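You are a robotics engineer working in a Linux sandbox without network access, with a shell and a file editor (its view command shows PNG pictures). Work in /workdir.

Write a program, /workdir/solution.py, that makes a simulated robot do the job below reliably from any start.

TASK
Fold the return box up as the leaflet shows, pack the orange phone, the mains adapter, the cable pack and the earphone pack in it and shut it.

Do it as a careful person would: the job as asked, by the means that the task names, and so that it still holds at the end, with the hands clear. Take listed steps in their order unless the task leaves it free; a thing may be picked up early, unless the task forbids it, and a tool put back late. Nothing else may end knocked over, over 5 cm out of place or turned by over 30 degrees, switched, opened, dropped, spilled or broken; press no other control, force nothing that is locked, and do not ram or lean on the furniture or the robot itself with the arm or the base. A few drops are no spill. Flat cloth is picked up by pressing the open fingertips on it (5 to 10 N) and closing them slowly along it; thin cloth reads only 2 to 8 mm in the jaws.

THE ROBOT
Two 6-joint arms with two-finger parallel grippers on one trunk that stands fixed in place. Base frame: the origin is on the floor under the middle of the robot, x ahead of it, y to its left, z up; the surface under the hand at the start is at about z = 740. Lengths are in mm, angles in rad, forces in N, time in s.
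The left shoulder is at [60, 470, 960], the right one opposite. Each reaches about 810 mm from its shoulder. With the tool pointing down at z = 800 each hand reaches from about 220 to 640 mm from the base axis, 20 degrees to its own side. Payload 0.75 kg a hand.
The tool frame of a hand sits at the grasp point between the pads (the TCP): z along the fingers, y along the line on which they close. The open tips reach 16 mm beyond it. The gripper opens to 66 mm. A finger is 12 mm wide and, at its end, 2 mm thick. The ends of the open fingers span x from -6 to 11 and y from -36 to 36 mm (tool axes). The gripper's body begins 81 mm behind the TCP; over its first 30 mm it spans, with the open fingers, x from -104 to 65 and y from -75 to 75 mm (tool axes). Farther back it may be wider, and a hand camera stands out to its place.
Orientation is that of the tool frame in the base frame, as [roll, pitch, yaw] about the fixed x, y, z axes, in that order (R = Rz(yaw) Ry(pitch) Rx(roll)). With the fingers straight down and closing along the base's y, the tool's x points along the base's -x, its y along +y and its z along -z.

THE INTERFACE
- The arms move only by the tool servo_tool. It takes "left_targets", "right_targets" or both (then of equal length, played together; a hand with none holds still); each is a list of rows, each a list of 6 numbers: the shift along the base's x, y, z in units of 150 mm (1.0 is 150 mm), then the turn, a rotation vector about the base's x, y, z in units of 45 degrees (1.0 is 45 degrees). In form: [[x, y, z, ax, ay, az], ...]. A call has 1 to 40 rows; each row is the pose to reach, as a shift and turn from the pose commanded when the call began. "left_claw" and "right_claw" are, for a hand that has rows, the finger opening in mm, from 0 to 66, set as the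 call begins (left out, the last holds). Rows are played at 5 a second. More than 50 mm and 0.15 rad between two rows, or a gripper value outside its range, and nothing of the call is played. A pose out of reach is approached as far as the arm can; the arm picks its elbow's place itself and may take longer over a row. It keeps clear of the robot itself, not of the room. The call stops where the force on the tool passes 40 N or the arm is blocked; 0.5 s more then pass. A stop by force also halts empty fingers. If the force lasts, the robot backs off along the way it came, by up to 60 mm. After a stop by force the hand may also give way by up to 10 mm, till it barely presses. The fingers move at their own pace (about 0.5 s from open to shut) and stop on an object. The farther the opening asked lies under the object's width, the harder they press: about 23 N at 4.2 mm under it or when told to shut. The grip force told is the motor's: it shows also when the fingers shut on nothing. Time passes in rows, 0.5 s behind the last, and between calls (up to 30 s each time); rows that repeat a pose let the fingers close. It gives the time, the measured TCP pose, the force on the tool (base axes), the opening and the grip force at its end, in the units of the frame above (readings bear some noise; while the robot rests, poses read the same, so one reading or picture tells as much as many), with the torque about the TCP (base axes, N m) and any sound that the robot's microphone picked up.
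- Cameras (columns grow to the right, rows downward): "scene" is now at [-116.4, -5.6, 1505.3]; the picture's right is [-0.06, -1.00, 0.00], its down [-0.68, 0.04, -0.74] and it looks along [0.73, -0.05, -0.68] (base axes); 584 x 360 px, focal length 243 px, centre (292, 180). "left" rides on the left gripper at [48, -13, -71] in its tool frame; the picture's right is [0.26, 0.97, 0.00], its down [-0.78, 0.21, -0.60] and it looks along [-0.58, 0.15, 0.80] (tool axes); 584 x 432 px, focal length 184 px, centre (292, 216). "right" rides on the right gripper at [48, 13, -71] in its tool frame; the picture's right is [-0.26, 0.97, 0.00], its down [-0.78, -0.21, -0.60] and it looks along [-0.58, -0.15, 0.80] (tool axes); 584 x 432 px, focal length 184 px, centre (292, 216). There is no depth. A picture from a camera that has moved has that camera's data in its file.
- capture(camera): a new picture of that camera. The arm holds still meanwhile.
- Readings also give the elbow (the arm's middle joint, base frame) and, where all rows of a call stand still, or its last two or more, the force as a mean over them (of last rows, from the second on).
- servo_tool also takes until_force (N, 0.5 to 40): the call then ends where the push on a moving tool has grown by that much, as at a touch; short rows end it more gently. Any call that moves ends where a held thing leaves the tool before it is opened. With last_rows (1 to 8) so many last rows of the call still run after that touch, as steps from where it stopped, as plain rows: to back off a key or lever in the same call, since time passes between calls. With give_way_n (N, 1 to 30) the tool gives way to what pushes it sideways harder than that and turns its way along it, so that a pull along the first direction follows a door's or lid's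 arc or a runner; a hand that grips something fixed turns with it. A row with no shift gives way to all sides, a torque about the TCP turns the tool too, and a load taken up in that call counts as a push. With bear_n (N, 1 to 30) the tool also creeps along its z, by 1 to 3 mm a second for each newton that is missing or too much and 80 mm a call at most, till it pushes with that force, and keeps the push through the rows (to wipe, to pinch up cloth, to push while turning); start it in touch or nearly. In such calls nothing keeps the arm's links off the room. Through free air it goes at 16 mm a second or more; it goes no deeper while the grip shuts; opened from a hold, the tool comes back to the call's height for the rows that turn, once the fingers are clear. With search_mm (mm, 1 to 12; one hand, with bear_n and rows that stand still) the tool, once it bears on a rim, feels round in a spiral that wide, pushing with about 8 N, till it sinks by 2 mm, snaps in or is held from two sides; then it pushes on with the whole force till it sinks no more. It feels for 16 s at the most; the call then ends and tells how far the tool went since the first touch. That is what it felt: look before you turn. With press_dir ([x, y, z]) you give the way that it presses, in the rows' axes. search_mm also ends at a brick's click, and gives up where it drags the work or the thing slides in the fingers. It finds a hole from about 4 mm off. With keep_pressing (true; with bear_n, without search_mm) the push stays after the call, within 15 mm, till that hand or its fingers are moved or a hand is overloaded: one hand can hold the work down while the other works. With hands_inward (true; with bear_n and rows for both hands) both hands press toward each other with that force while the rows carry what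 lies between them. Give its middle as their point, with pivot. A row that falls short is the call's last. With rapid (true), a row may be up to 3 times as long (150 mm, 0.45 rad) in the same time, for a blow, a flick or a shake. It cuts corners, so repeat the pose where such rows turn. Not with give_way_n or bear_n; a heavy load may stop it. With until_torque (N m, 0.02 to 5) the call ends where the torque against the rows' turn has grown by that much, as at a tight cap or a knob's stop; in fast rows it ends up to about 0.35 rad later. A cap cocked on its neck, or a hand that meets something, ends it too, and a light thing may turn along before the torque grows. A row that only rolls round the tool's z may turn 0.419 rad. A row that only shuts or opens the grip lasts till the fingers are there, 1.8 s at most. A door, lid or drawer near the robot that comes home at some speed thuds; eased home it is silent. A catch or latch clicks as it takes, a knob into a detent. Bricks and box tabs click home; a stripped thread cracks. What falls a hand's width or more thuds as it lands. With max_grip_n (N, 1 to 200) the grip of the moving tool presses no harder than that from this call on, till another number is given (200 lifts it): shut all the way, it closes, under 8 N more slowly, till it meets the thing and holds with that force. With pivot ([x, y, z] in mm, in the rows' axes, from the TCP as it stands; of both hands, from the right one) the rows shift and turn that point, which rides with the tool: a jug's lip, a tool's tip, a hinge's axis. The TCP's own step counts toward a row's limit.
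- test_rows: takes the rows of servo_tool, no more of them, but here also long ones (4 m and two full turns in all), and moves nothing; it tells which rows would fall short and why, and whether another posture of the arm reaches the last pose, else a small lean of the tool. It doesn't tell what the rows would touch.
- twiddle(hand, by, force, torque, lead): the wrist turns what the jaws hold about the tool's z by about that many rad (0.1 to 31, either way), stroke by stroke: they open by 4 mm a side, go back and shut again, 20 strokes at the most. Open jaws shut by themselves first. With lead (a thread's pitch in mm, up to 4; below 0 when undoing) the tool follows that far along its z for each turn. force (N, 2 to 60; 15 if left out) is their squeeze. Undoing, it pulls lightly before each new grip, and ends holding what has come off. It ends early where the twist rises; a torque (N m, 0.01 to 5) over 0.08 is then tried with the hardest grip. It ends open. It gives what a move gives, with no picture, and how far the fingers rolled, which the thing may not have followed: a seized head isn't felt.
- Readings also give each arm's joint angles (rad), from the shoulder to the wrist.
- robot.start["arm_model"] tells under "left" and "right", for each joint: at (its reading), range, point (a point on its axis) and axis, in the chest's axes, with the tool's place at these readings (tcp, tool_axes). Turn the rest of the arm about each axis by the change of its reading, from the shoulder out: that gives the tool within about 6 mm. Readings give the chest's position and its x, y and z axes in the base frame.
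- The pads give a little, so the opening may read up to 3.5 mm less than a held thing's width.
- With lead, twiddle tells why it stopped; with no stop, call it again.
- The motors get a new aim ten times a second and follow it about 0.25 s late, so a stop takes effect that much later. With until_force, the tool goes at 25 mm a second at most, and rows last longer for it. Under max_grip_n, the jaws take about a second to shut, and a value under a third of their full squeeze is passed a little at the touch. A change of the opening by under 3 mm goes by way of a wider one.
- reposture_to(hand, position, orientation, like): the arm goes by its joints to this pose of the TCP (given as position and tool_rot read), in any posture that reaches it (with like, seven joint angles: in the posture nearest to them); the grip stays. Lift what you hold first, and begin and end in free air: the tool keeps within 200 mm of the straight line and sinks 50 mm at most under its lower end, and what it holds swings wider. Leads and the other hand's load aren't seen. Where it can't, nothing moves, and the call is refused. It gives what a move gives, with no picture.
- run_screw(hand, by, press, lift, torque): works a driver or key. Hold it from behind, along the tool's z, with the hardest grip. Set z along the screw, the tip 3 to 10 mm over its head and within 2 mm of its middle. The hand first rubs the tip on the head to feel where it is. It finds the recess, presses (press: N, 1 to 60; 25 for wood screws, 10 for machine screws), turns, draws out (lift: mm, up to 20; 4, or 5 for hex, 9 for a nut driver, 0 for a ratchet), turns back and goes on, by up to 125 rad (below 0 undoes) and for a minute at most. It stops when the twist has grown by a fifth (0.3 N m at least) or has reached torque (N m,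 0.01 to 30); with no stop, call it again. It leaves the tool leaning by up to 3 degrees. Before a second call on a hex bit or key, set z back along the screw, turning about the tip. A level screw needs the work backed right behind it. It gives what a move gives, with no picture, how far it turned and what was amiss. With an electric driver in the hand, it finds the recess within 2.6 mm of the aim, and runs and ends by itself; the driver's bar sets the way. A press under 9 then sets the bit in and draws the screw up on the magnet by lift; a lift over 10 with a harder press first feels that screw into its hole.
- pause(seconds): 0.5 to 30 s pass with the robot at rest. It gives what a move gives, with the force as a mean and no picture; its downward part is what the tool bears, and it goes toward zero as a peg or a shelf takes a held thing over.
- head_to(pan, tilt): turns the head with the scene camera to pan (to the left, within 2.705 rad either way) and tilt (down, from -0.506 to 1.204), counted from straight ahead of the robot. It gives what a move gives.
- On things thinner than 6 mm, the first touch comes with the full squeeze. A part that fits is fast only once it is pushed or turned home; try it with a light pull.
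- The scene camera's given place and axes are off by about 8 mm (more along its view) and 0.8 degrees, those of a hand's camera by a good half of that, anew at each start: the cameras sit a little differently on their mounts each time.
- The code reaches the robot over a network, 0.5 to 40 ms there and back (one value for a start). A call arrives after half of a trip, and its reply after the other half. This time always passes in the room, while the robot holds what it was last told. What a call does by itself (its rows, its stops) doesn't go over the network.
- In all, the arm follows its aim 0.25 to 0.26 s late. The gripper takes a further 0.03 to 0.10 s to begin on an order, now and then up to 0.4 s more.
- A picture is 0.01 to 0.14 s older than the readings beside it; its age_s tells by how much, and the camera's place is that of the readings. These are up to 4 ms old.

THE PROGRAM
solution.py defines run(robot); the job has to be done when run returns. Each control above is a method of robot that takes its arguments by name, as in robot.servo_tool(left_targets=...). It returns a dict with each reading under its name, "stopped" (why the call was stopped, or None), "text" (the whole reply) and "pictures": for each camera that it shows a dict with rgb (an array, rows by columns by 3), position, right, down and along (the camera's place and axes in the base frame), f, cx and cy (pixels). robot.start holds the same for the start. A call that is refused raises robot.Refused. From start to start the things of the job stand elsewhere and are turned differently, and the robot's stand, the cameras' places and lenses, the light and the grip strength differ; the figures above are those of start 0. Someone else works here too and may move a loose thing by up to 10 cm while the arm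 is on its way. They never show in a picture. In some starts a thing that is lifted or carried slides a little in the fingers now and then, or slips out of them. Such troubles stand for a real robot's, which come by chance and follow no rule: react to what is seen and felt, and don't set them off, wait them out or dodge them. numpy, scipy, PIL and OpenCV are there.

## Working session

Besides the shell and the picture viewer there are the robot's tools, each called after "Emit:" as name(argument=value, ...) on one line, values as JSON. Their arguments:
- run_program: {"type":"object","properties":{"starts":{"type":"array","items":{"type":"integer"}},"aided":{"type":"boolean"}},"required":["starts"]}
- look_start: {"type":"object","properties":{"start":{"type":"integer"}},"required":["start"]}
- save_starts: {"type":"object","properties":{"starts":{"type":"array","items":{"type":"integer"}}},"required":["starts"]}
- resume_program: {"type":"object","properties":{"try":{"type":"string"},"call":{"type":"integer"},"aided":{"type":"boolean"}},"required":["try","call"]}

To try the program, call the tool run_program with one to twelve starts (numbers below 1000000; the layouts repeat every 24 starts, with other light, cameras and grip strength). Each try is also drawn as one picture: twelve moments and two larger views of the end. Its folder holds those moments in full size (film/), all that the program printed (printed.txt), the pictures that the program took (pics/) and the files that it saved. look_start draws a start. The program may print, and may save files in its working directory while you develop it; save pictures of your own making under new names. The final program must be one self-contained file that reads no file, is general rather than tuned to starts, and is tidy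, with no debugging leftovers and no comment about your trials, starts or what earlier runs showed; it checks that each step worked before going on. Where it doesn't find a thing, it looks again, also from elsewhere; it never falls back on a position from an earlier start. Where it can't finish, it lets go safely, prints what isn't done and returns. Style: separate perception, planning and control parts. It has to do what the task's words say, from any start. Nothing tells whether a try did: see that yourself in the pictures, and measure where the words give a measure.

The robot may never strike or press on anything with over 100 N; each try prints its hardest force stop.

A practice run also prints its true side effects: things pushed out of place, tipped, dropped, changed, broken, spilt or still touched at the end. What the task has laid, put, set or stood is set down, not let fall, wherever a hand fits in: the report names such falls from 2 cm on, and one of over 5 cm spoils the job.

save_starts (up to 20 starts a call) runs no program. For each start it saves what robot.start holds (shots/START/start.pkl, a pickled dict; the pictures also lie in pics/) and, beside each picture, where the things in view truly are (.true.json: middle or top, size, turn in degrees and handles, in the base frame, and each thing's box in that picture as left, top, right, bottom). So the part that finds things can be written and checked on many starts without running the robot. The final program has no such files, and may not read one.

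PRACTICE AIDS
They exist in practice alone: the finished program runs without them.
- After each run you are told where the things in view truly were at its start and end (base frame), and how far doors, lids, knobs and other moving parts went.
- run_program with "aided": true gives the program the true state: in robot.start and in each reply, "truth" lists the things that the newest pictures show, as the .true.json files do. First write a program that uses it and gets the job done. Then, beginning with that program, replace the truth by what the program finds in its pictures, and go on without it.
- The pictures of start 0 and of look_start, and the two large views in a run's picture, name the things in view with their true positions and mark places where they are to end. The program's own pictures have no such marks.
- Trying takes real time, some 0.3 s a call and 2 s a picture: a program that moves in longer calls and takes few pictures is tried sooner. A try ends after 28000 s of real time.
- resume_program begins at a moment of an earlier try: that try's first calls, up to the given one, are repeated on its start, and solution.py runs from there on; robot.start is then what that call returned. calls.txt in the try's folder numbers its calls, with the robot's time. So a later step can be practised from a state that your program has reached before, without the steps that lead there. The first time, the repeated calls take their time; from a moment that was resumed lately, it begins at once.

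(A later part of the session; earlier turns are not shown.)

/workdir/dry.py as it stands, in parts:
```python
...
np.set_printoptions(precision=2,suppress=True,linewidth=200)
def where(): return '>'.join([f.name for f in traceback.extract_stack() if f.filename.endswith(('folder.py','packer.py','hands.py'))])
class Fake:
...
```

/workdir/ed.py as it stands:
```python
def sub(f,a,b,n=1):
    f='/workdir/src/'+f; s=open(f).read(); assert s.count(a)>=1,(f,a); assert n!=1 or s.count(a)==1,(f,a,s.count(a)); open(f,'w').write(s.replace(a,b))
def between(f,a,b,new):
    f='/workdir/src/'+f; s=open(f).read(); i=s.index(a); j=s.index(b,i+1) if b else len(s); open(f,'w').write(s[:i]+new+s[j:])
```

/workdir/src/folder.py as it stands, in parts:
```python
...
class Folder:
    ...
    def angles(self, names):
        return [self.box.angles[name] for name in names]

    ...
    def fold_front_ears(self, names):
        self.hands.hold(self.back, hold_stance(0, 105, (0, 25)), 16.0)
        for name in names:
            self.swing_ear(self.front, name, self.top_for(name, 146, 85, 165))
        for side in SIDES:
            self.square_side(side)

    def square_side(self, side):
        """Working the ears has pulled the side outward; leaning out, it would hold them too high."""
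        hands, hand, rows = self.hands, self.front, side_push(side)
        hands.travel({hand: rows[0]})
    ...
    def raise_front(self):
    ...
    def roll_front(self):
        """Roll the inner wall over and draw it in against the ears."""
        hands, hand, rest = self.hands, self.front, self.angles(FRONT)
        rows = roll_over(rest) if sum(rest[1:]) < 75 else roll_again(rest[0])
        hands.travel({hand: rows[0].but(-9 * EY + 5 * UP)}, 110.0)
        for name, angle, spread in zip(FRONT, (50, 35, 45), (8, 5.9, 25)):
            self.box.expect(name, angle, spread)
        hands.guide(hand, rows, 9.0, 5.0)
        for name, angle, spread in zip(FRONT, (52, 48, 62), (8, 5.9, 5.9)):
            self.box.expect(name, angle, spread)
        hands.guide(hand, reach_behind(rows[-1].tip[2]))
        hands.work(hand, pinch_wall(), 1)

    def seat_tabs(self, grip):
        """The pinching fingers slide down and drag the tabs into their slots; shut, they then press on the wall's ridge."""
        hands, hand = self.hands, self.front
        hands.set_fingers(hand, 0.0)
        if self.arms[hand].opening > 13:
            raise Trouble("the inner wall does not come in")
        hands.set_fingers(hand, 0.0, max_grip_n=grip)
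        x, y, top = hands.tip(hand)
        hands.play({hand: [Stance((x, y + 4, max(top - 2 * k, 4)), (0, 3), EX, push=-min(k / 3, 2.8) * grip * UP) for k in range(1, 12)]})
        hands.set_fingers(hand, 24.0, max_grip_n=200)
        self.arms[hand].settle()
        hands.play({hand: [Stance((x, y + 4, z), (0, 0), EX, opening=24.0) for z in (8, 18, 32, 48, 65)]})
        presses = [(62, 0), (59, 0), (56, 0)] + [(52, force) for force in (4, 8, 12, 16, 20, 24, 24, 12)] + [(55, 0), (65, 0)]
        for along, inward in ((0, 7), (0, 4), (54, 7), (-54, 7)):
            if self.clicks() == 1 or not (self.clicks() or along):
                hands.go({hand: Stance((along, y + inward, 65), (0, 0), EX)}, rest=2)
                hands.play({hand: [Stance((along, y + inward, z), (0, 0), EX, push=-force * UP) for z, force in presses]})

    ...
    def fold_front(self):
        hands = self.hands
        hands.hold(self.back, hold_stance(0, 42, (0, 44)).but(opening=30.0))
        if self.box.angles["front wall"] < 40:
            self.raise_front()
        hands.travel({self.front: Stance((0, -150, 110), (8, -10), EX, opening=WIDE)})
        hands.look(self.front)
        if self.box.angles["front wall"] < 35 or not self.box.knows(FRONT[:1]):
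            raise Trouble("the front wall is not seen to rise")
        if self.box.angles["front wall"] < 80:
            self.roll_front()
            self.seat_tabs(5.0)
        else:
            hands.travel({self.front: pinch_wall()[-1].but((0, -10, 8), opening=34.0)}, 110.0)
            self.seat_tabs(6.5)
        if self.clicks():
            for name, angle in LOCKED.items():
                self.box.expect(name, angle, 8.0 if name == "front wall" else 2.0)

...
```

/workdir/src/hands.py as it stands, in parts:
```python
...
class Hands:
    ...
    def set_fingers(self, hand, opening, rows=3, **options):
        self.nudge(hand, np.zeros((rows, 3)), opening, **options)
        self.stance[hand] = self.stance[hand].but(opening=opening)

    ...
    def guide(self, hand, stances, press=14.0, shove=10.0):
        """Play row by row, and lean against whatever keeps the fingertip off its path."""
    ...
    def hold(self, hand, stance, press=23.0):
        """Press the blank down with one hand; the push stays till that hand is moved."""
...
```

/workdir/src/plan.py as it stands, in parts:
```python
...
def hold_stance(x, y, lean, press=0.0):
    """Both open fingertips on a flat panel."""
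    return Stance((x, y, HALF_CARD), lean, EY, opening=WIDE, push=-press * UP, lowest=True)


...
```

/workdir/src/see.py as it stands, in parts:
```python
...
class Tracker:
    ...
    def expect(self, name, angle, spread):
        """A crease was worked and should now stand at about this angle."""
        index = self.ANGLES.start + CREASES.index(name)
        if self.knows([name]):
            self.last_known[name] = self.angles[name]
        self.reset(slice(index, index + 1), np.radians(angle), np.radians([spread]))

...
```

```bash
cd /workdir && python - <<'E'
from ed import *
sub('folder.py','''        hands.set_fingers(hand, 0.0)
        if self.arms[hand].opening > 13:''','''        hands.set_fingers(hand, 0.0, max_grip_n=11)
        if self.arms[hand].opening > 14:''')
between('folder.py','''        for name, angle, spread in zip(FRONT, (50, 35, 45)''','''        hands.guide(hand, reach_behind''','''        for name, angle, spread in zip(FRONT, (55, 42, 50), (20, 5.9, 28)):
            self.box.expect(name, angle, spread)
        hands.guide(hand, rows, 9.0, 5.0)
''')
sub('folder.py','''        if self.box.angles["front wall"] < 40:
            self.raise_front()
''','''        for side in SIDES:
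            if self.box.angles[f"{side} side"] < 80 and self.box.angles["front wall"] < 80:
                self.square_side(side)
        if self.box.angles["front wall"] < 40:
            self.raise_front()
''')
sub('folder.py','hands.hold(self.back, hold_stance(0, 42, (0, 44)).but(opening=30.0))','hands.hold(self.back, hold_stance(0, 42, (0, 44)).but(opening=30.0), 21.0)')
E
timeout 500 python dry.py 0 2>&1 | tail -8 | cut -c1-160
```

```text
     gap fold_front>roll_front>work>play 21.34
     gap crease_flap>fold_edge>lift_edge>prise>work>play 3.61
     gap crease_flap>fold_edge>lift_edge>prise>nudge 4.42
     gap crease_flap>fold_edge>lift_edge>prise>set_fingers>nudge 4.42
     gap crease_flap>fold_edge>lift_edge>prise>go 14.35
     gap crease_flap>fold_edge>play 15.54
     gap raise_back>work>play 23.55
     gap raise_back>play 23.55
```

Emit:
run_program(starts=[129,131,132,133,134,137,138,139,140,142,143,147], aided=true)

```text
start 129: the program ran to its end; ended at 1255 s after 825 calls; force stops 0; side effects: none; picture: runs/084_start129/film.png
truly, at the start (base frame, mm): return box middle [463.0, -105.0, 741.0], turned 2.0 degrees; orange phone middle [497.0, 301.0, 748.0], turned 38.0 degrees; return box inside top [463.0, -103.0, 743.0], turned 2.0 degrees; mains adapter middle [315.0, 342.0, 751.0], turned 132.0 degrees; cable pack middle [650.0, -376.0, 750.0], turned 33.0 degrees; earphone pack middle [321.0, -376.0, 749.0], turned -45.0 degrees; return box left lid wing middle [343.0, 87.0, 741.0], turned to 0.0 degrees (shut 90.0, open 0.0); return box left back ear middle [336.0, -11.0, 741.0], turned to 0.0 degrees (shut 90.0, open 0.0); return box lid middle [456.0, 88.0, 741.0], turned to 0.0 degrees (shut 90.0,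 open 0.0); return box lid flap middle [453.0, 177.0, 741.0], turned to 0.0 degrees (shut 90.0, open 0.0); return box left front ear middle [343.0, -209.0, 741.0], turned to -0.0 degrees (shut 90.0, open 0.0); return box back wall middle [460.0, -6.0, 741.0], turned to -0.0 degrees (shut 90.0, open 0.0); return box wall top middle [468.0, -231.0, 741.0], turned to -0.0 degrees (shut 90.0, open 0.0); return box inner wall middle [469.0, -258.0, 741.0], turned to -0.0 degrees (shut 90.0, open 0.0); return box front wall middle [467.0, -203.0, 741.0], turned to -0.0 degrees (shut 90.0, open 0.0); return box left side middle [340.0, -109.0, 741.0], turned to 0.0 degrees (shut 90.0, open 0.0)
truly, at the end (base frame, mm): return box middle [371.0, -7.0, 741.0], turned -1.0 degrees; mains adapter middle [310.0, -28.0, 754.0], turned 87.0 degrees; cable pack middle [410.0, 36.0, 753.0], turned 172.0 degrees; earphone pack middle [329.0, 30.0, 752.0], turned 178.0 degrees; return box wall top middle [370.0, -78.0, 791.0], turned to 81.2 degrees (shut 90.0, open 0.0); return box front wall middle [370.0, -81.0, 766.0], turned to 89.5 degrees (shut 90.0, open 0.0); return box left front ear middle [300.0, -77.0, 766.0], turned to 89.6 degrees (shut 90.0, open 0.0); return box inner wall middle [370.0, -74.0, 767.0], turned to 97.9 degrees (shut 90.0, open 0.0); return box lid flap middle [370.0, -70.0, 771.0], turned to 87.6 degrees (shut 90.0, open 0.0); return box back wall middle [372.0, 68.0, 766.0], turned to 87.6 degrees (shut 90.0, open 0.0); return box left back ear middle [300.0, 65.0, 766.0], turned to 89.6 degrees (shut 90.0, open 0.0); return box right back ear middle [443.0, 62.0, 766.0], turned to 91.4 degrees (shut 90.0, open 0.0)
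truly, parts that move: return box left lid wing turns from 90 (shut) to 0 (open) degrees: 0 at the start, 0 to 172 on the way, 100.6 at the end; return box left back ear turns from 90 (shut) to 0 (open) degrees: 0 at the start, -27.9 to 154.9 on the way, 89.6 at the end; return box lid turns from 90 (shut) to 0 (open) degrees: 0 at the start, -0.6 to 92.1 on the way, 92 at the end; return box lid flap turns from 90 (shut) to 0 (open) degrees: 0 at the start, 0 to 123.6 on the way, 87.6 at the end; return box left front ear turns from 90 (shut) to 0 (open) degrees: -0 at the start, -27.9 to 146.8 on the way, 89.6 at the end; return box back wall turns from 90 (shut) to 0 (open) degrees: -0 at the start, -0.7 to 90.6 on the way, 87.6 at the end; return box wall top turns from 90 (shut) to 0 (open) degrees: -0 at the start, -0 to 97.3 on the way, 81.2 at the end; return box inner wall turns from 90 (shut) to 0 (open) degrees: -0 at the start, -0 to 109.7 on the way, 97.9 at the end

start 131: the program ran to its end; ended at 714 s after 532 calls; force stops 0; side effects: none; picture: runs/084_start131/film.png
truly, at the start (base frame, mm): return box middle [390.0, 16.0, 741.0], turned 173.0 degrees; orange phone middle [579.0, 305.0, 748.0], turned -56.0 degrees; return box inside top [390.0, 15.0, 743.0], turned 173.0 degrees; mains adapter middle [341.0, 317.0, 751.0], turned 19.0 degrees; cable pack middle [651.0, -335.0, 750.0], turned -58.0 degrees; earphone pack middle [342.0, -376.0, 749.0], turned 55.0 degrees; return box lid middle [368.0, -175.0, 741.0], turned to -0.0 degrees (shut 90.0, open 0.0); return box lid flap middle [357.0, -263.0, 741.0], turned to 0.0 degrees (shut 90.0, open 0.0); return box left lid wing middle [480.0, -191.0, 741.0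], turned to 0.0 degrees (shut 90.0, open 0.0); return box back wall middle [378.0, -82.0, 741.0], turned to -0.0 degrees (shut 90.0, open 0.0); return box inner wall middle [408.0, 169.0, 741.0], turned to -0.0 degrees (shut 90.0, open 0.0); return box wall top middle [405.0, 142.0, 741.0], turned to -0.0 degrees (shut 90.0, open 0.0); return box right lid wing middle [255.0, -164.0, 741.0], turned to 0.0 degrees (shut 90.0, open 0.0); return box front wall middle [401.0, 115.0, 741.0], turned to -0.0 degrees (shut 90.0, open 0.0); return box left back ear middle [501.0, -95.0, 741.0], turned to 0.0 degrees (shut 90.0, open 0.0); return box right front ear middle [279.0, 130.0, 741.0], turned to -0.0 degrees (shut 90.0, open 0.0)
truly, at the end (base frame, mm): return box middle [413.0, 26.0, 741.0], turned -172.0 degrees; orange phone middle [579.0, 305.0, 748.0], turned -56.0 degrees; return box inside top [413.0, 24.0, 743.0], turned -172.0 degrees; mains adapter middle [341.0, 317.0, 751.0], turned 19.0 degrees; cable pack middle [651.0, -335.0, 750.0], turned -58.0 degrees; earphone pack middle [342.0, -376.0, 749.0], turned 55.0 degrees; blue plug middle [400.0, 478.0, 744.0], turned 0.0 degrees; return box lid flap middle [451.0, -253.0, 751.0], turned to 0.6 degrees (shut 90.0, open 0.0); return box right lid wing middle [327.0, -183.0, 747.0], turned to 0.5 degrees (shut 90.0, open 0.0); return box wall top middle [399.0, 129.0, 784.0], turned to 25.9 degrees (shut 90.0, open 0.0); return box lid middle [439.0, -165.0, 747.0], turned to -1.2 degrees (shut 90.0, open 0.0); return box inner wall middle [402.0, 109.0, 799.0], turned to 72.9 degrees (shut 90.0, open 0.0); return box left lid wing middle [552.0, -152.0, 747.0], turned to 0.2 degrees (shut 90.0,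 open 0.0); return box back wall middle [426.0, -72.0, 743.0], turned to 3.4 degrees (shut 90.0, open 0.0)
truly, parts that move: return box lid turns from 90 (shut) to 0 (open) degrees: -0 at the start, -1.2 to 3.7 on the way, -1.2 at the end; return box lid flap turns from 90 (shut) to 0 (open) degrees: 0 at the start, 0 to 0.7 on the way, 0.6 at the end; return box left lid wing turns from 90 (shut) to 0 (open) degrees: 0 at the start, 0 to 0.2 on the way, 0.2 at the end; return box back wall turns from 90 (shut) to 0 (open) degrees: -0 at the start, -0.9 to 20 on the way, 3.4 at the end; return box inner wall turns from 90 (shut) to 0 (open) degrees: -0 at the start, -0 to 123.3 on the way, 72.9 at the end; return box wall top turns from 90 (shut) to 0 (open) degrees: -0 at the start, -0 to 60.4 on the way, 25.9 at the end; return box right lid wing turns from 90 (shut) to 0 (open) degrees: 0 at the start, 0 to 0.5 on the way, 0.5 at the end; return box front wall turns from 90 (shut) to 0 (open) degrees: -0 at the start, -0.1 to 93 on the way, 52.6 at the end

start 132: the program ran to its end; ended at 919 s after 739 calls; force stops 0; side effects: none; picture: runs/084_start132/film.png
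truly, at the start (base frame, mm): return box middle [412.0, 15.0, 741.0], turned 176.0 degrees; orange phone middle [540.0, 376.0, 748.0], turned 36.0 degrees; return box inside top [412.0, 14.0, 743.0], turned 176.0 degrees; mains adapter middle [314.0, 347.0, 751.0], turned -36.0 degrees; cable pack middle [347.0, -368.0, 750.0], turned 95.0 degrees; earphone pack middle [602.0, -343.0, 749.0], turned -130.0 degrees; return box right front ear middle [296.0, 124.0, 741.0], turned to -0.0 degrees (shut 90.0, open 0.0); return box front wall middle [419.0, 114.0, 741.0], turned to -0.0 degrees (shut 90.0, open 0.0); return box wall top middle [421.0, 142.0, 741.0], turned to -0.0 degrees (shut 90.0, open 0.0); return box right side middle [288.0, 25.0, 741.0], turned to 0.0 degrees (shut 90.0, open 0.0); return box inner wall middle [423.0, 169.0, 741.0], turned to -0.0 degrees (shut 90.0, open 0.0); return box right back ear middle [281.0, -73.0, 741.0], turned to 0.0 degrees (shut 90.0, open 0.0); return box back wall middle [404.0, -83.0, 741.0], turned to -0.0 degrees (shut 90.0, open 0.0); return box right lid wing middle [284.0, -171.0, 741.0], turned to 0.0 degrees (shut 90.0, open 0.0); return box lid middle [397.0, -176.0, 741.0], turned to 0.0 degrees (shut 90.0, open 0.0); return box left front ear middle [542.0, 106.0, 741.0], turned to -0.0 degrees (shut 90.0, open 0.0)
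truly, at the end (base frame, mm): return box middle [365.0, 1.0, 742.0], turned 180.0 degrees; return box inside top [365.0, -1.0, 743.0], turned 180.0 degrees; cable pack middle [347.0, -368.0, 750.0], turned 95.0 degrees; earphone pack middle [602.0, -343.0, 749.0], turned -130.0 degrees; return box lid flap middle [363.0, -280.0, 742.0], turned to 0.1 degrees (shut 90.0, open 0.0); return box lid middle [364.0, -191.0, 742.0], turned to -0.0 degrees (shut 90.0, open 0.0); return box right lid wing middle [251.0, -194.0, 742.0], turned to 0.1 degrees (shut 90.0, open 0.0); return box left lid wing middle [477.0, -195.0, 742.0], turned to 0.1 degrees (shut 90.0, open 0.0); return box back wall middle [365.0, -98.0, 742.0], turned to -0.0 degrees (shut 90.0, open 0.0); return box right back ear middle [241.0, -96.0, 742.0], turned to 0.2 degrees (shut 90.0, open 0.0); return box left back ear middle [488.0, -98.0, 742.0], turned to 0.3 degrees (shut 90.0, open 0.0)
truly, parts that move: return box right front ear turns from 90 (shut) to 0 (open) degrees: -0 at the start, -0 to 0.3 on the way, 0.2 at the end; return box front wall turns from 90 (shut) to 0 (open) degrees: -0 at the start, -0 to 0.4 on the way, 0.2 at the end; return box wall top turns from 90 (shut) to 0 (open) degrees: -0 at the start, -0 to 0.2 on the way, -0 at the end; return box right side turns from 90 (shut) to 0 (open) degrees: 0 at the start, 0 to 0.5 on the way, 0.4 at the end; return box inner wall turns from 90 (shut) to 0 (open) degrees: -0 at the start, -0 to -0 on the way, -0 at the end; return box right back ear turns from 90 (shut) to 0 (open) degrees: 0 at the start, 0 to 0.3 on the way, 0.2 at the end; return box back wall turns from 90 (shut) to 0 (open) degrees: -0 at the start, -0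 to 0.3 on the way, -0 at the end; return box right lid wing turns from 90 (shut) to 0 (open) degrees: 0 at the start, 0 to 0.1 on the way, 0.1 at the end

start 133: the program ran to its end; ended at 1246 s after 818 calls; force stops 1, the hardest at 40 N; side effects: none; picture: runs/084_start133/film.png
truly, at the start (base frame, mm): return box middle [395.0, 4.0, 741.0], turned 150.0 degrees; orange phone middle [442.0, 344.0, 748.0], turned -173.0 degrees; return box inside top [394.0, 3.0, 743.0], turned 150.0 degrees; mains adapter middle [312.0, 338.0, 751.0], turned -124.0 degrees; cable pack middle [646.0, -347.0, 750.0], turned -104.0 degrees; earphone pack middle [334.0, -354.0, 749.0], turned -83.0 degrees; return box lid middle [298.0, -162.0, 741.0], turned to -0.0 degrees (shut 90.0, open 0.0); return box back wall middle [345.0, -81.0, 741.0], turned to -0.0 degrees (shut 90.0, open 0.0); return box left lid wing middle [394.0, -222.0, 741.0], turned to 0.0 degrees (shut 90.0, open 0.0); return box left back ear middle [452.0, -143.0, 741.0], turned to 0.0 degrees (shut 90.0, open 0.0); return box lid flap middle [253.0, -239.0, 741.0], turned to 0.0 degrees (shut 90.0, open 0.0); return box right lid wing middle [199.0, -107.0, 741.0], turned to 0.0 degrees (shut 90.0, open 0.0); return box right back ear middle [239.0, -18.0, 741.0], turned to 0.0 degrees (shut 90.0, open 0.0); return box right front ear middle [339.0, 153.0, 741.0], turned to -0.0 degrees (shut 90.0, open 0.0); return box right side middle [288.0, 67.0, 741.0], turned to 0.0 degrees (shut 90.0, open 0.0); return box left side middle [502.0, -59.0, 741.0], turned to 0.0 degrees (shut 90.0, open 0.0)
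truly, at the end (base frame, mm): return box middle [380.0, 3.0, 741.0], turned -180.0 degrees; return box wall top middle [380.0, 74.0, 791.0], turned to 82.6 degrees (shut 90.0, open 0.0); return box front wall middle [379.0, 77.0, 766.0], turned to 89.5 degrees (shut 90.0, open 0.0); return box back wall middle [381.0, -72.0, 766.0], turned to 88.1 degrees (shut 90.0, open 0.0); return box inner wall middle [380.0, 70.0, 767.0], turned to 96.5 degrees (shut 90.0, open 0.0)
truly, parts that move: return box lid turns from 90 (shut) to 0 (open) degrees: -0 at the start, -0.8 to 93.7 on the way, 93.7 at the end; return box back wall turns from 90 (shut) to 0 (open) degrees: -0 at the start, -0.5 to 90.5 on the way, 88.1 at the end; return box left lid wing turns from 90 (shut) to 0 (open) degrees: 0 at the start, 0 to 172 on the way, 100.3 at the end; return box left back ear turns from 90 (shut) to 0 (open) degrees: 0 at the start, -25.2 to 157 on the way, 89.5 at the end; return box lid flap turns from 90 (shut) to 0 (open) degrees: 0 at the start, 0 to 119.7 on the way, 86.1 at the end; return box right lid wing turns from 90 (shut) to 0 (open) degrees: 0 at the start, 0 to 172 on the way, 99.6 at the end; return box right back ear turns from 90 (shut) to 0 (open) degrees: 0 at the start, -27.9 to 154.1 on the way, 89.5 at the end; return box right front ear turns from 90 (shut) to 0 (open) degrees: -0 at the start, -27.9 to 149.3 on the way, 89.6 at the end

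start 134: the program ran to its end; ended at 1134 s after 733 calls; force stops 0; side effects: none; picture: runs/084_start134/film.png
truly, at the start (base frame, mm): return box middle [466.0, 14.0, 741.0], turned 176.0 degrees; orange phone middle [505.0, 328.0, 748.0], turned -56.0 degrees; return box inside top [466.0, 12.0, 743.0], turned 176.0 degrees; mains adapter middle [366.0, 284.0, 751.0], turned -82.0 degrees; cable pack middle [621.0, -261.0, 750.0], turned -107.0 degrees; earphone pack middle [500.0, -359.0, 749.0], turned 30.0 degrees; return box right front ear middle [349.0, 122.0, 741.0], turned to -0.0 degrees (shut 90.0, open 0.0); return box inner wall middle [476.0, 168.0, 741.0], turned to -0.0 degrees (shut 90.0, open 0.0); return box wall top middle [474.0, 141.0, 741.0], turned to -0.0 degrees (shut 90.0, open 0.0); return box front wall middle [472.0, 113.0, 741.0], turned to -0.0 degrees (shut 90.0, open 0.0); return box right lid wing middle [340.0, -173.0, 741.0], turned to 0.0 degrees (shut 90.0, open 0.0); return box right side middle [342.0, 22.0, 741.0], turned to 0.0 degrees (shut 90.0, open 0.0); return box right back ear middle [336.0, -76.0, 741.0], turned to 0.0 degrees (shut 90.0, open 0.0); return box lid middle [453.0, -178.0, 741.0], turned to 0.0 degrees (shut 90.0, open 0.0); return box back wall middle [459.0, -84.0, 741.0], turned to -0.0 degrees (shut 90.0, open 0.0); return box lid flap middle [447.0, -267.0, 741.0], turned to 0.0 degrees (shut 90.0, open 0.0)
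truly, at the end (base frame, mm): return box middle [413.0, -1.0, 741.0], turned -179.0 degrees; return box wall top middle [412.0, 70.0, 791.0], turned to 83.9 degrees (shut 90.0, open 0.0); return box back wall middle [415.0, -76.0, 766.0], turned to 87.9 degrees (shut 90.0, open 0.0); return box front wall middle [411.0, 74.0, 766.0], turned to 89.4 degrees (shut 90.0, open 0.0); return box inner wall middle [412.0, 66.0, 767.0], turned to 95.3 degrees (shut 90.0, open 0.0)
truly, parts that move: return box right front ear turns from 90 (shut) to 0 (open) degrees: -0 at the start, -28.4 to 146.3 on the way, 89.6 at the end; return box inner wall turns from 90 (shut) to 0 (open) degrees: -0 at the start, -0 to 100.6 on the way, 95.3 at the end; return box wall top turns from 90 (shut) to 0 (open) degrees: -0 at the start, -0 to 97.6 on the way, 83.9 at the end; return box front wall turns from 90 (shut) to 0 (open) degrees: -0 at the start, -0.1 to 91.9 on the way, 89.4 at the end; return box right lid wing turns from 90 (shut) to 0 (open) degrees: 0 at the start, 0 to 172 on the way, 100.2 at the end; return box right side turns from 90 (shut) to 0 (open) degrees: 0 at the start, 0 to 147 on the way, 89.6 at the end; return box right back ear turns from 90 (shut) to 0 (open) degrees: 0 at the start, -28.4 to 154.9 on the way, 89.4 at the end; return box lid turns from 90 (shut) to 0 (open) degrees: 0 at the start, -0.3 to 94.2 on the way, 94.2 at the end

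start 137: the program ran to its end; ended at 710 s after 503 calls; force stops 2, the hardest at 40 N; side effects: none; picture: runs/084_start137/film.png
truly, at the start (base frame, mm): return box middle [438.0, -52.0, 741.0], turned -179.0 degrees; orange phone middle [459.0, 386.0, 748.0], turned 0.0 degrees; return box inside top [438.0, -54.0, 743.0], turned -179.0 degrees; mains adapter middle [450.0, 195.0, 751.0], turned 27.0 degrees; cable pack middle [666.0, -358.0, 750.0], turned -104.0 degrees; earphone pack middle [326.0, -403.0, 749.0], turned -54.0 degrees; return box right front ear middle [312.0, 46.0, 741.0], turned to -0.0 degrees (shut 90.0, open 0.0); return box wall top middle [435.0, 75.0, 741.0], turned to -0.0 degrees (shut 90.0, open 0.0); return box inner wall middle [435.0, 102.0, 741.0], turned to -0.0 degrees (shut 90.0, open 0.0); return box front wall middle [436.0, 47.0, 741.0], turned to -0.0 degrees (shut 90.0, open 0.0); return box right side middle [314.0, -54.0, 741.0], turned to 0.0 degrees (shut 90.0, open 0.0); return box right back ear middle [316.0, -153.0, 741.0], turned to 0.0 degrees (shut 90.0, open 0.0); return box right lid wing middle [329.0, -249.0, 741.0], turned to 0.0 degrees (shut 90.0, open 0.0); return box back wall middle [440.0, -151.0, 741.0], turned to -0.0 degrees (shut 90.0, open 0.0); return box left front ear middle [559.0, 51.0, 741.0], turned to -0.0 degrees (shut 90.0, open 0.0); return box lid middle [442.0, -244.0, 741.0], turned to 0.0 degrees (shut 90.0, open 0.0)
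truly, at the end (base frame, mm): return box middle [417.0, -9.0, 742.0], turned -180.0 degrees; orange phone middle [459.0, 386.0, 748.0], turned 0.0 degrees; return box inside top [417.0, -11.0, 743.0], turned -180.0 degrees; cable pack middle [666.0, -358.0, 750.0], turned -104.0 degrees; earphone pack middle [326.0, -403.0, 749.0], turned -54.0 degrees; return box lid flap middle [417.0, -290.0, 742.0], turned to 0.3 degrees (shut 90.0, open 0.0); return box right lid wing middle [304.0, -204.0, 742.0], turned to 0.2 degrees (shut 90.0, open 0.0); return box lid middle [417.0, -201.0, 742.0], turned to -0.0 degrees (shut 90.0, open 0.0); return box left lid wing middle [530.0, -204.0, 742.0], turned to 0.1 degrees (shut 90.0, open 0.0); return box wall top middle [417.0, 103.0, 777.0], turned to 26.2 degrees (shut 90.0, open 0.0); return box inner wall middle [417.0, 87.0, 797.0], turned to 67.1 degrees (shut 90.0, open 0.0); return box right back ear middle [343.0, -81.0, 768.0], turned to 88.3 degrees (shut 90.0, open 0.0); return box back wall middle [417.0, -108.0, 742.0], turned to 0.0 degrees (shut 90.0, open 0.0); return box left back ear middle [492.0, -79.0, 769.0], turned to 90.8 degrees (shut 90.0, open 0.0)
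truly, parts that move: return box right front ear turns from 90 (shut) to 0 (open) degrees: -0 at the start, -27.9 to 148.4 on the way, 84.3 at the end; return box wall top turns from 90 (shut) to 0 (open) degrees: -0 at the start, -0 to 68.6 on the way, 26.2 at the end; return box inner wall turns from 90 (shut) to 0 (open) degrees: -0 at the start, -0 to 125 on the way, 67.1 at the end; return box front wall turns from 90 (shut) to 0 (open) degrees: -0 at the start, -0.1 to 92.3 on the way, 41.4 at the end; return box right side turns from 90 (shut) to 0 (open) degrees: 0 at the start, 0 to 146.7 on the way, 85.1 at the end; return box right back ear turns from 90 (shut) to 0 (open) degrees: 0 at the start, -27.9 to 153.8 on the way, 88.3 at the end; return box right lid wing turns from 90 (shut) to 0 (open) degrees: 0 at the start, 0 to 0.2 on the way, 0.2 at the end; return box back wall turns from 90 (shut) to 0 (open) degrees: -0 at the start, -0.9 to 12.7 on the way, 0 at the end

start 138: the program ran to its end; ended at 1099 s after 717 calls; force stops 0; side effects: none; picture: runs/084_start138/film.png
truly, at the start (base frame, mm): return box middle [423.0, 3.0, 741.0], turned 168.0 degrees; orange phone middle [430.0, 389.0, 748.0], turned 111.0 degrees; return box inside top [423.0, 2.0, 743.0], turned 168.0 degrees; mains adapter middle [307.0, 276.0, 751.0], turned -128.0 degrees; cable pack middle [585.0, -371.0, 750.0], turned 100.0 degrees; earphone pack middle [308.0, -388.0, 749.0], turned -4.0 degrees; return box lid middle [384.0, -185.0, 741.0], turned to 0.0 degrees (shut 90.0, open 0.0); return box right front ear middle [323.0, 127.0, 741.0], turned to -0.0 degrees (shut 90.0, open 0.0); return box back wall middle [403.0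, -93.0, 741.0], turned to -0.0 degrees (shut 90.0, open 0.0); return box lid flap middle [365.0, -272.0, 741.0], turned to 0.0 degrees (shut 90.0, open 0.0); return box right lid wing middle [272.0, -164.0, 741.0], turned to 0.0 degrees (shut 90.0, open 0.0); return box left lid wing middle [494.0, -211.0, 741.0], turned to 0.0 degrees (shut 90.0, open 0.0); return box right side middle [302.0, 29.0, 741.0], turned to 0.0 degrees (shut 90.0, open 0.0); return box front wall middle [444.0, 100.0, 741.0], turned to -0.0 degrees (shut 90.0, open 0.0); return box wall top middle [450.0, 127.0, 741.0], turned to -0.0 degrees (shut 90.0, open 0.0); return box inner wall middle [455.0, 154.0, 741.0], turned to -0.0 degrees (shut 90.0, open 0.0)
truly, at the end (base frame, mm): return box middle [379.0, -1.0, 741.0], turned 180.0 degrees; return box wall top middle [379.0, 70.0, 791.0], turned to 81.0 degrees (shut 90.0, open 0.0); return box front wall middle [379.0, 73.0, 766.0], turned to 89.5 degrees (shut 90.0, open 0.0); return box back wall middle [379.0, -76.0, 766.0], turned to 87.5 degrees (shut 90.0, open 0.0); return box inner wall middle [379.0, 66.0, 767.0], turned to 98.1 degrees (shut 90.0, open 0.0); return box lid flap middle [379.0, 62.0, 769.0], turned to 86.8 degrees (shut 90.0, open 0.0)
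truly, parts that move: return box lid turns from 90 (shut) to 0 (open) degrees: 0 at the start, -0.7 to 92.9 on the way, 92.9 at the end; return box right front ear turns from 90 (shut) to 0 (open) degrees: -0 at the start, -30.3 to 148 on the way, 89.6 at the end; return box back wall turns from 90 (shut) to 0 (open) degrees: -0 at the start, -0.8 to 90.5 on the way, 87.5 at the end; return box lid flap turns from 90 (shut) to 0 (open) degrees: 0 at the start, 0 to 122.9 on the way, 86.8 at the end; return box right lid wing turns from 90 (shut) to 0 (open) degrees: 0 at the start, 0 to 172 on the way, 100.2 at the end; return box left lid wing turns from 90 (shut) to 0 (open) degrees: 0 at the start, 0 to 172 on the way, 99.5 at the end; return box right side turns from 90 (shut) to 0 (open) degrees: 0 at the start, 0 to 147.4 on the way, 89.3 at the end; return box front wall turns from 90 (shut) to 0 (open) degrees: -0 at the start, -0.1 to 91.6 on the way, 89.5 at the end

start 139: the program ran to its end; ended at 1175 s after 755 calls; force stops 1, the hardest at 40 N; side effects: none; picture: runs/084_start139/film.png
truly, at the start (base frame, mm): return box middle [325.0, 61.0, 741.0], turned 173.0 degrees; orange phone middle [591.0, 261.0, 748.0], turned -160.0 degrees; return box inside top [325.0, 59.0, 743.0], turned 173.0 degrees; mains adapter middle [424.0, 353.0, 751.0], turned -64.0 degrees; cable pack middle [494.0, -326.0, 750.0], turned -177.0 degrees; earphone pack middle [362.0, -357.0, 749.0], turned -104.0 degrees; return box wall top middle [341.0, 187.0, 741.0], turned to -0.0 degrees (shut 90.0, open 0.0); return box inner wall middle [345.0, 214.0, 741.0], turned to -0.0 degrees (shut 90.0, open 0.0); return box front wall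 middle [338.0, 159.0, 741.0], turned to -0.0 degrees (shut 90.0, open 0.0); return box lid middle [301.0, -130.0, 741.0], turned to 0.0 degrees (shut 90.0, open 0.0); return box left front ear middle [460.0, 145.0, 741.0], turned to -0.0 degrees (shut 90.0, open 0.0); return box back wall middle [313.0, -37.0, 741.0], turned to -0.0 degrees (shut 90.0, open 0.0); return box left lid wing middle [413.0, -147.0, 741.0], turned to 0.0 degrees (shut 90.0, open 0.0); return box lid flap middle [290.0, -218.0, 741.0], turned to 0.0 degrees (shut 90.0, open 0.0); return box left back ear middle [436.0, -52.0, 741.0], turned to 0.0 degrees (shut 90.0, open 0.0); return box right front ear middle [215.0, 176.0, 741.0], turned to -0.0 degrees (shut 90.0, open 0.0)
truly, at the end (base frame, mm): return box middle [369.0, 7.0, 741.0], turned -178.0 degrees; return box wall top middle [367.0, 77.0, 791.0], turned to 81.7 degrees (shut 90.0, open 0.0); return box front wall middle [367.0, 81.0, 766.0], turned to 89.5 degrees (shut 90.0, open 0.0); return box inner wall middle [367.0, 74.0, 767.0], turned to 97.4 degrees (shut 90.0, open 0.0); return box lid flap middle [367.0, 69.0, 772.0], turned to 87.5 degrees (shut 90.0, open 0.0); return box back wall middle [372.0, -69.0, 766.0], turned to 87.4 degrees (shut 90.0, open 0.0)
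truly, parts that move: return box wall top turns from 90 (shut) to 0 (open) degrees: -0 at the start, -0 to 97.5 on the way, 81.7 at the end; return box inner wall turns from 90 (shut) to 0 (open) degrees: -0 at the start, -0 to 108.9 on the way, 97.4 at the end; return box front wall turns from 90 (shut) to 0 (open) degrees: -0 at the start, -0.1 to 91.5 on the way, 89.5 at the end; return box lid turns from 90 (shut) to 0 (open) degrees: 0 at the start, -0.9 to 92.2 on the way, 92.1 at the end; return box left front ear turns from 90 (shut) to 0 (open) degrees: -0 at the start, -24 to 151.4 on the way, 89.6 at the end; return box back wall turns from 90 (shut) to 0 (open) degrees: -0 at the start, -1.4 to 90.5 on the way, 87.4 at the end; return box left lid wing turns from 90 (shut) to 0 (open) degrees: 0 at the start, 0 to 170.8 on the way, 98.6 at the end; return box lid flap turns from 90 (shut) to 0 (open) degrees: 0 at the start, 0 to 128.5 on the way, 87.5 at the end

start 140: the program ran to its end; ended at 1169 s after 759 calls; force stops 0; side effects: none; picture: runs/084_start140/film.png
truly, at the start (base frame, mm): return box middle [442.0, 39.0, 741.0], turned 161.0 degrees; orange phone middle [564.0, 306.0, 748.0], turned 86.0 degrees; return box inside top [441.0, 37.0, 743.0], turned 161.0 degrees; mains adapter middle [460.0, 331.0, 751.0], turned -27.0 degrees; cable pack middle [509.0, -316.0, 750.0], turned -73.0 degrees; earphone pack middle [332.0, -357.0, 749.0], turned -121.0 degrees; return box right side middle [325.0, 79.0, 741.0], turned to 0.0 degrees (shut 90.0, open 0.0); return box right lid wing middle [272.0, -110.0, 741.0], turned to 0.0 degrees (shut 90.0, open 0.0); return box right front ear middle [357.0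, 173.0, 741.0], turned to -0.0 degrees (shut 90.0, open 0.0); return box right back ear middle [293.0, -15.0, 741.0], turned to 0.0 degrees (shut 90.0, open 0.0); return box lid middle [380.0, -143.0, 741.0], turned to 0.0 degrees (shut 90.0, open 0.0); return box back wall middle [410.0, -55.0, 741.0], turned to -0.0 degrees (shut 90.0, open 0.0); return box lid flap middle [352.0, -228.0, 741.0], turned to 0.0 degrees (shut 90.0, open 0.0); return box front wall middle [473.0, 133.0, 741.0], turned to -0.0 degrees (shut 90.0, open 0.0); return box wall top middle [482.0, 159.0, 741.0], turned to -0.0 degrees (shut 90.0, open 0.0); return box inner wall middle [491.0, 185.0, 741.0], turned to -0.0 degrees (shut 90.0, open 0.0)
truly, at the end (base frame, mm): return box middle [375.0, 0.0, 741.0], turned -180.0 degrees; return box wall top middle [375.0, 71.0, 791.0], turned to 81.1 degrees (shut 90.0, open 0.0); return box front wall middle [375.0, 74.0, 766.0], turned to 89.5 degrees (shut 90.0, open 0.0); return box back wall middle [376.0, -75.0, 766.0], turned to 87.5 degrees (shut 90.0, open 0.0); return box inner wall middle [375.0, 67.0, 767.0], turned to 97.9 degrees (shut 90.0, open 0.0); return box lid flap middle [375.0, 63.0, 771.0], turned to 87.3 degrees (shut 90.0, open 0.0)
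truly, parts that move: return box right side turns from 90 (shut) to 0 (open) degrees: 0 at the start, 0 to 146.1 on the way, 89.4 at the end; return box right lid wing turns from 90 (shut) to 0 (open) degrees: 0 at the start, 0 to 172 on the way, 100 at the end; return box right front ear turns from 90 (shut) to 0 (open) degrees: -0 at the start, -27.2 to 148.6 on the way, 89.6 at the end; return box right back ear turns from 90 (shut) to 0 (open) degrees: 0 at the start, -27.2 to 155.7 on the way, 89.4 at the end; return box lid turns from 90 (shut) to 0 (open) degrees: 0 at the start, -0.7 to 92.6 on the way, 92.4 at the end; return box back wall turns from 90 (shut) to 0 (open) degrees: -0 at the start, -0.7 to 90.5 on the way, 87.5 at the end; return box lid flap turns from 90 (shut) to 0 (open) degrees: 0 at the start, 0 to 130.7 on the way, 87.3 at the end; return box front wall turns from 90 (shut) to 0 (open) degrees: -0 at the start, -0.1 to 91.9 on the way, 89.5 at the end

start 142: the program ran to its end; ended at 1017 s after 677 calls; force stops 0; side effects: none; picture: runs/084_start142/film.png
truly, at the start (base frame, mm): return box middle [428.0, -48.0, 741.0], turned -150.0 degrees; orange phone middle [551.0, 345.0, 748.0], turned -51.0 degrees; return box inside top [429.0, -49.0, 743.0], turned -150.0 degrees; mains adapter middle [338.0, 221.0, 751.0], turned 114.0 degrees; cable pack middle [332.0, -282.0, 750.0], turned -179.0 degrees; earphone pack middle [309.0, -377.0, 749.0], turned -141.0 degrees; return box right back ear middle [371.0, -195.0, 741.0], turned to 0.0 degrees (shut 90.0, open 0.0); return box inner wall middle [351.0, 85.0, 741.0], turned to -0.0 degrees (shut 90.0, open 0.0); return box right side middle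 [322.0, -110.0, 741.0], turned to 0.0 degrees (shut 90.0, open 0.0); return box wall top middle [365.0, 61.0, 741.0], turned to -0.0 degrees (shut 90.0, open 0.0); return box back wall middle [478.0, -133.0, 741.0], turned to -0.0 degrees (shut 90.0, open 0.0); return box right lid wing middle [429.0, -274.0, 741.0], turned to 0.0 degrees (shut 90.0, open 0.0); return box front wall middle [379.0, 37.0, 741.0], turned to -0.0 degrees (shut 90.0, open 0.0); return box lid middle [525.0, -214.0, 741.0], turned to 0.0 degrees (shut 90.0, open 0.0); return box left front ear middle [485.0, 101.0, 741.0], turned to -0.0 degrees (shut 90.0, open 0.0); return box right front ear middle [271.0, -24.0, 741.0], turned to -0.0 degrees (shut 90.0, open 0.0)
truly, at the end (base frame, mm): return box middle [376.0, 2.0, 741.0], turned -105.0 degrees; orange phone middle [551.0, 345.0, 748.0], turned -51.0 degrees; return box inside top [377.0, 1.0, 743.0], turned -105.0 degrees; mains adapter middle [311.0, 307.0, 751.0], turned 114.0 degrees; cable pack middle [404.0, -385.0, 750.0], turned -179.0 degrees; earphone pack middle [317.0, -345.0, 749.0], turned -118.0 degrees; return box right lid wing middle [494.0, -123.0, 839.0], turned to 100.5 degrees (shut 90.0, open 0.0); return box right side middle [350.0, -94.0, 766.0], turned to 88.9 degrees (shut 90.0, open 0.0); return box left side middle [401.0, 98.0, 766.0], turned to 88.9 degrees (shut 90.0, open 0.0); return box right back ear middle [427.0, -86.0, 767.0], turned to 87.8 degrees (shut 90.0, open 0.0)
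truly, parts that move: return box right back ear turns from 90 (shut) to 0 (open) degrees: 0 at the start, -28.2 to 152.1 on the way, 87.8 at the end; return box inner wall turns from 90 (shut) to 0 (open) degrees: -0 at the start, -0 to 109.5 on the way, 98.5 at the end; return box right side turns from 90 (shut) to 0 (open) degrees: 0 at the start, 0 to 147 on the way, 88.9 at the end; return box wall top turns from 90 (shut) to 0 (open) degrees: -0 at the start, -0 to 96.5 on the way, 80.6 at the end; return box back wall turns from 90 (shut) to 0 (open) degrees: -0 at the start, -1.6 to 43.8 on the way, 41.2 at the end; return box right lid wing turns from 90 (shut) to 0 (open) degrees: 0 at the start, 0 to 172 on the way, 100.5 at the end; return box front wall turns from 90 (shut) to 0 (open) degrees: -0 at the start, -0.1 to 91.4 on the way, 89.5 at the end; return box lid turns from 90 (shut) to 0 (open) degrees: 0 at the start, -0.7 to 19.1 on the way, 6.1 at the end

start 143: the program ran to its end; ended at 1127 s after 733 calls; force stops 1, the hardest at 40 N; side effects: none; picture: runs/084_start143/film.png
truly, at the start (base frame, mm): return box middle [398.0, 44.0, 741.0], turned -154.0 degrees; orange phone middle [528.0, 344.0, 748.0], turned 114.0 degrees; return box inside top [398.0, 43.0, 743.0], turned -154.0 degrees; mains adapter middle [370.0, 308.0, 751.0], turned 7.0 degrees; cable pack middle [354.0, -345.0, 750.0], turned 136.0 degrees; earphone pack middle [519.0, -359.0, 749.0], turned 80.0 degrees; return box wall top middle [343.0, 158.0, 741.0], turned to -0.0 degrees (shut 90.0, open 0.0); return box front wall middle [355.0, 133.0, 741.0], turned to -0.0 degrees (shut 90.0, open 0.0); return box inner wall middle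 [331.0, 183.0, 741.0], turned to -0.0 degrees (shut 90.0, open 0.0); return box left front ear middle [466.0, 188.0, 741.0], turned to -0.0 degrees (shut 90.0, open 0.0); return box right back ear middle [329.0, -98.0, 741.0], turned to 0.0 degrees (shut 90.0, open 0.0); return box left side middle [509.0, 97.0, 741.0], turned to 0.0 degrees (shut 90.0, open 0.0); return box right lid wing middle [380.0, -181.0, 741.0], turned to 0.0 degrees (shut 90.0, open 0.0); return box right front ear middle [243.0, 81.0, 741.0], turned to -0.0 degrees (shut 90.0, open 0.0); return box right side middle [286.0, -9.0, 741.0], turned to 0.0 degrees (shut 90.0, open 0.0); return box back wall middle [440.0, -45.0, 741.0], turned to -0.0 degrees (shut 90.0, open 0.0)
truly, at the end (base frame, mm): return box middle [378.0, 4.0, 741.0], turned -178.0 degrees; return box wall top middle [375.0, 75.0, 791.0], turned to 81.0 degrees (shut 90.0, open 0.0); return box back wall middle [381.0, -72.0, 766.0], turned to 87.5 degrees (shut 90.0, open 0.0); return box front wall middle [374.0, 78.0, 766.0], turned to 89.5 degrees (shut 90.0, open 0.0); return box inner wall middle [375.0, 71.0, 767.0], turned to 98.0 degrees (shut 90.0, open 0.0)
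truly, parts that move: return box wall top turns from 90 (shut) to 0 (open) degrees: -0 at the start, -0 to 96.2 on the way, 81 at the end; return box front wall turns from 90 (shut) to 0 (open) degrees: -0 at the start, -0.1 to 91.5 on the way, 89.5 at the end; return box inner wall turns from 90 (shut) to 0 (open) degrees: -0 at the start, -0.1 to 102.8 on the way, 98 at the end; return box left front ear turns from 90 (shut) to 0 (open) degrees: -0 at the start, -27.3 to 153.2 on the way, 89.6 at the end; return box right back ear turns from 90 (shut) to 0 (open) degrees: 0 at the start, -33.1 to 155.1 on the way, 89.4 at the end; return box left side turns from 90 (shut) to 0 (open) degrees: 0 at the start, 0 to 146.1 on the way, 89.5 at the end; return box right lid wing turns from 90 (shut) to 0 (open) degrees: 0 at the start, 0 to 172 on the way, 99.9 at the end; return box right front ear turns from 90 (shut) to 0 (open) degrees: -0 at the start, -33.2 to 149.3 on the way, 89.6 at the end

start 147: the program ran to its end; ended at 1122 s after 733 calls; force stops 0; side effects: none; picture: runs/084_start147/film.png
truly, at the start (base frame, mm): return box middle [344.0, -84.0, 741.0], turned -160.0 degrees; orange phone middle [356.0, 212.0, 748.0], turned -154.0 degrees; return box inside top [345.0, -86.0, 743.0], turned -160.0 degrees; mains adapter middle [561.0, 155.0, 751.0], turned -75.0 degrees; cable pack middle [587.0, -398.0, 750.0], turned 88.0 degrees; earphone pack middle [478.0, -459.0, 749.0], turned -9.0 degrees; return box lid middle [409.0, -265.0, 741.0], turned to -0.0 degrees (shut 90.0, open 0.0); return box right lid wing middle [303.0, -306.0, 741.0], turned to 0.0 degrees (shut 90.0, open 0.0); return box lid flap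 middle [439.0, -349.0, 741.0], turned to 0.0 degrees (shut 90.0, open 0.0); return box back wall middle [378.0, -177.0, 741.0], turned to -0.0 degrees (shut 90.0, open 0.0); return box right back ear middle [261.0, -218.0, 741.0], turned to 0.0 degrees (shut 90.0, open 0.0); return box left lid wing middle [516.0, -230.0, 741.0], turned to 0.0 degrees (shut 90.0, open 0.0); return box wall top middle [302.0, 35.0, 741.0], turned to -0.0 degrees (shut 90.0, open 0.0); return box inner wall middle [293.0, 61.0, 741.0], turned to -0.0 degrees (shut 90.0, open 0.0); return box front wall middle [311.0, 9.0, 741.0], turned to -0.0 degrees (shut 90.0, open 0.0); return box left front ear middle [427.0, 52.0, 741.0], turned to -0.0 degrees (shut 90.0, open 0.0)
truly, at the end (base frame, mm): return box middle [369.0, -5.0, 741.0], turned -180.0 degrees; return box wall top middle [369.0, 66.0, 791.0], turned to 80.0 degrees (shut 90.0, open 0.0); return box back wall middle [370.0, -80.0, 766.0], turned to 87.3 degrees (shut 90.0, open 0.0); return box front wall middle [369.0, 70.0, 766.0], turned to 89.5 degrees (shut 90.0, open 0.0); return box inner wall middle [369.0, 63.0, 768.0], turned to 99.0 degrees (shut 90.0, open 0.0); return box lid flap middle [369.0, 58.0, 774.0], turned to 88.4 degrees (shut 90.0, open 0.0)
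truly, parts that move: return box lid turns from 90 (shut) to 0 (open) degrees: -0 at the start, -0.5 to 91.6 on the way, 91 at the end; return box right lid wing turns from 90 (shut) to 0 (open) degrees: 0 at the start, 0 to 172 on the way, 100 at the end; return box lid flap turns from 90 (shut) to 0 (open) degrees: 0 at the start, 0 to 122.3 on the way, 88.4 at the end; return box back wall turns from 90 (shut) to 0 (open) degrees: -0 at the start, -0.6 to 90.5 on the way, 87.3 at the end; return box right back ear turns from 90 (shut) to 0 (open) degrees: 0 at the start, -29.2 to 154 on the way, 89.4 at the end; return box left lid wing turns from 90 (shut) to 0 (open) degrees: 0 at the start, 0 to 172 on the way, 100.1 at the end; return box wall top turns from 90 (shut) to 0 (open) degrees: -0 at the start, -0 to 94.9 on the way, 80 at the end; return box inner wall turns from 90 (shut) to 0 (open) degrees: -0 at the start, -0 to 105.2 on the way, 99 at the end
```

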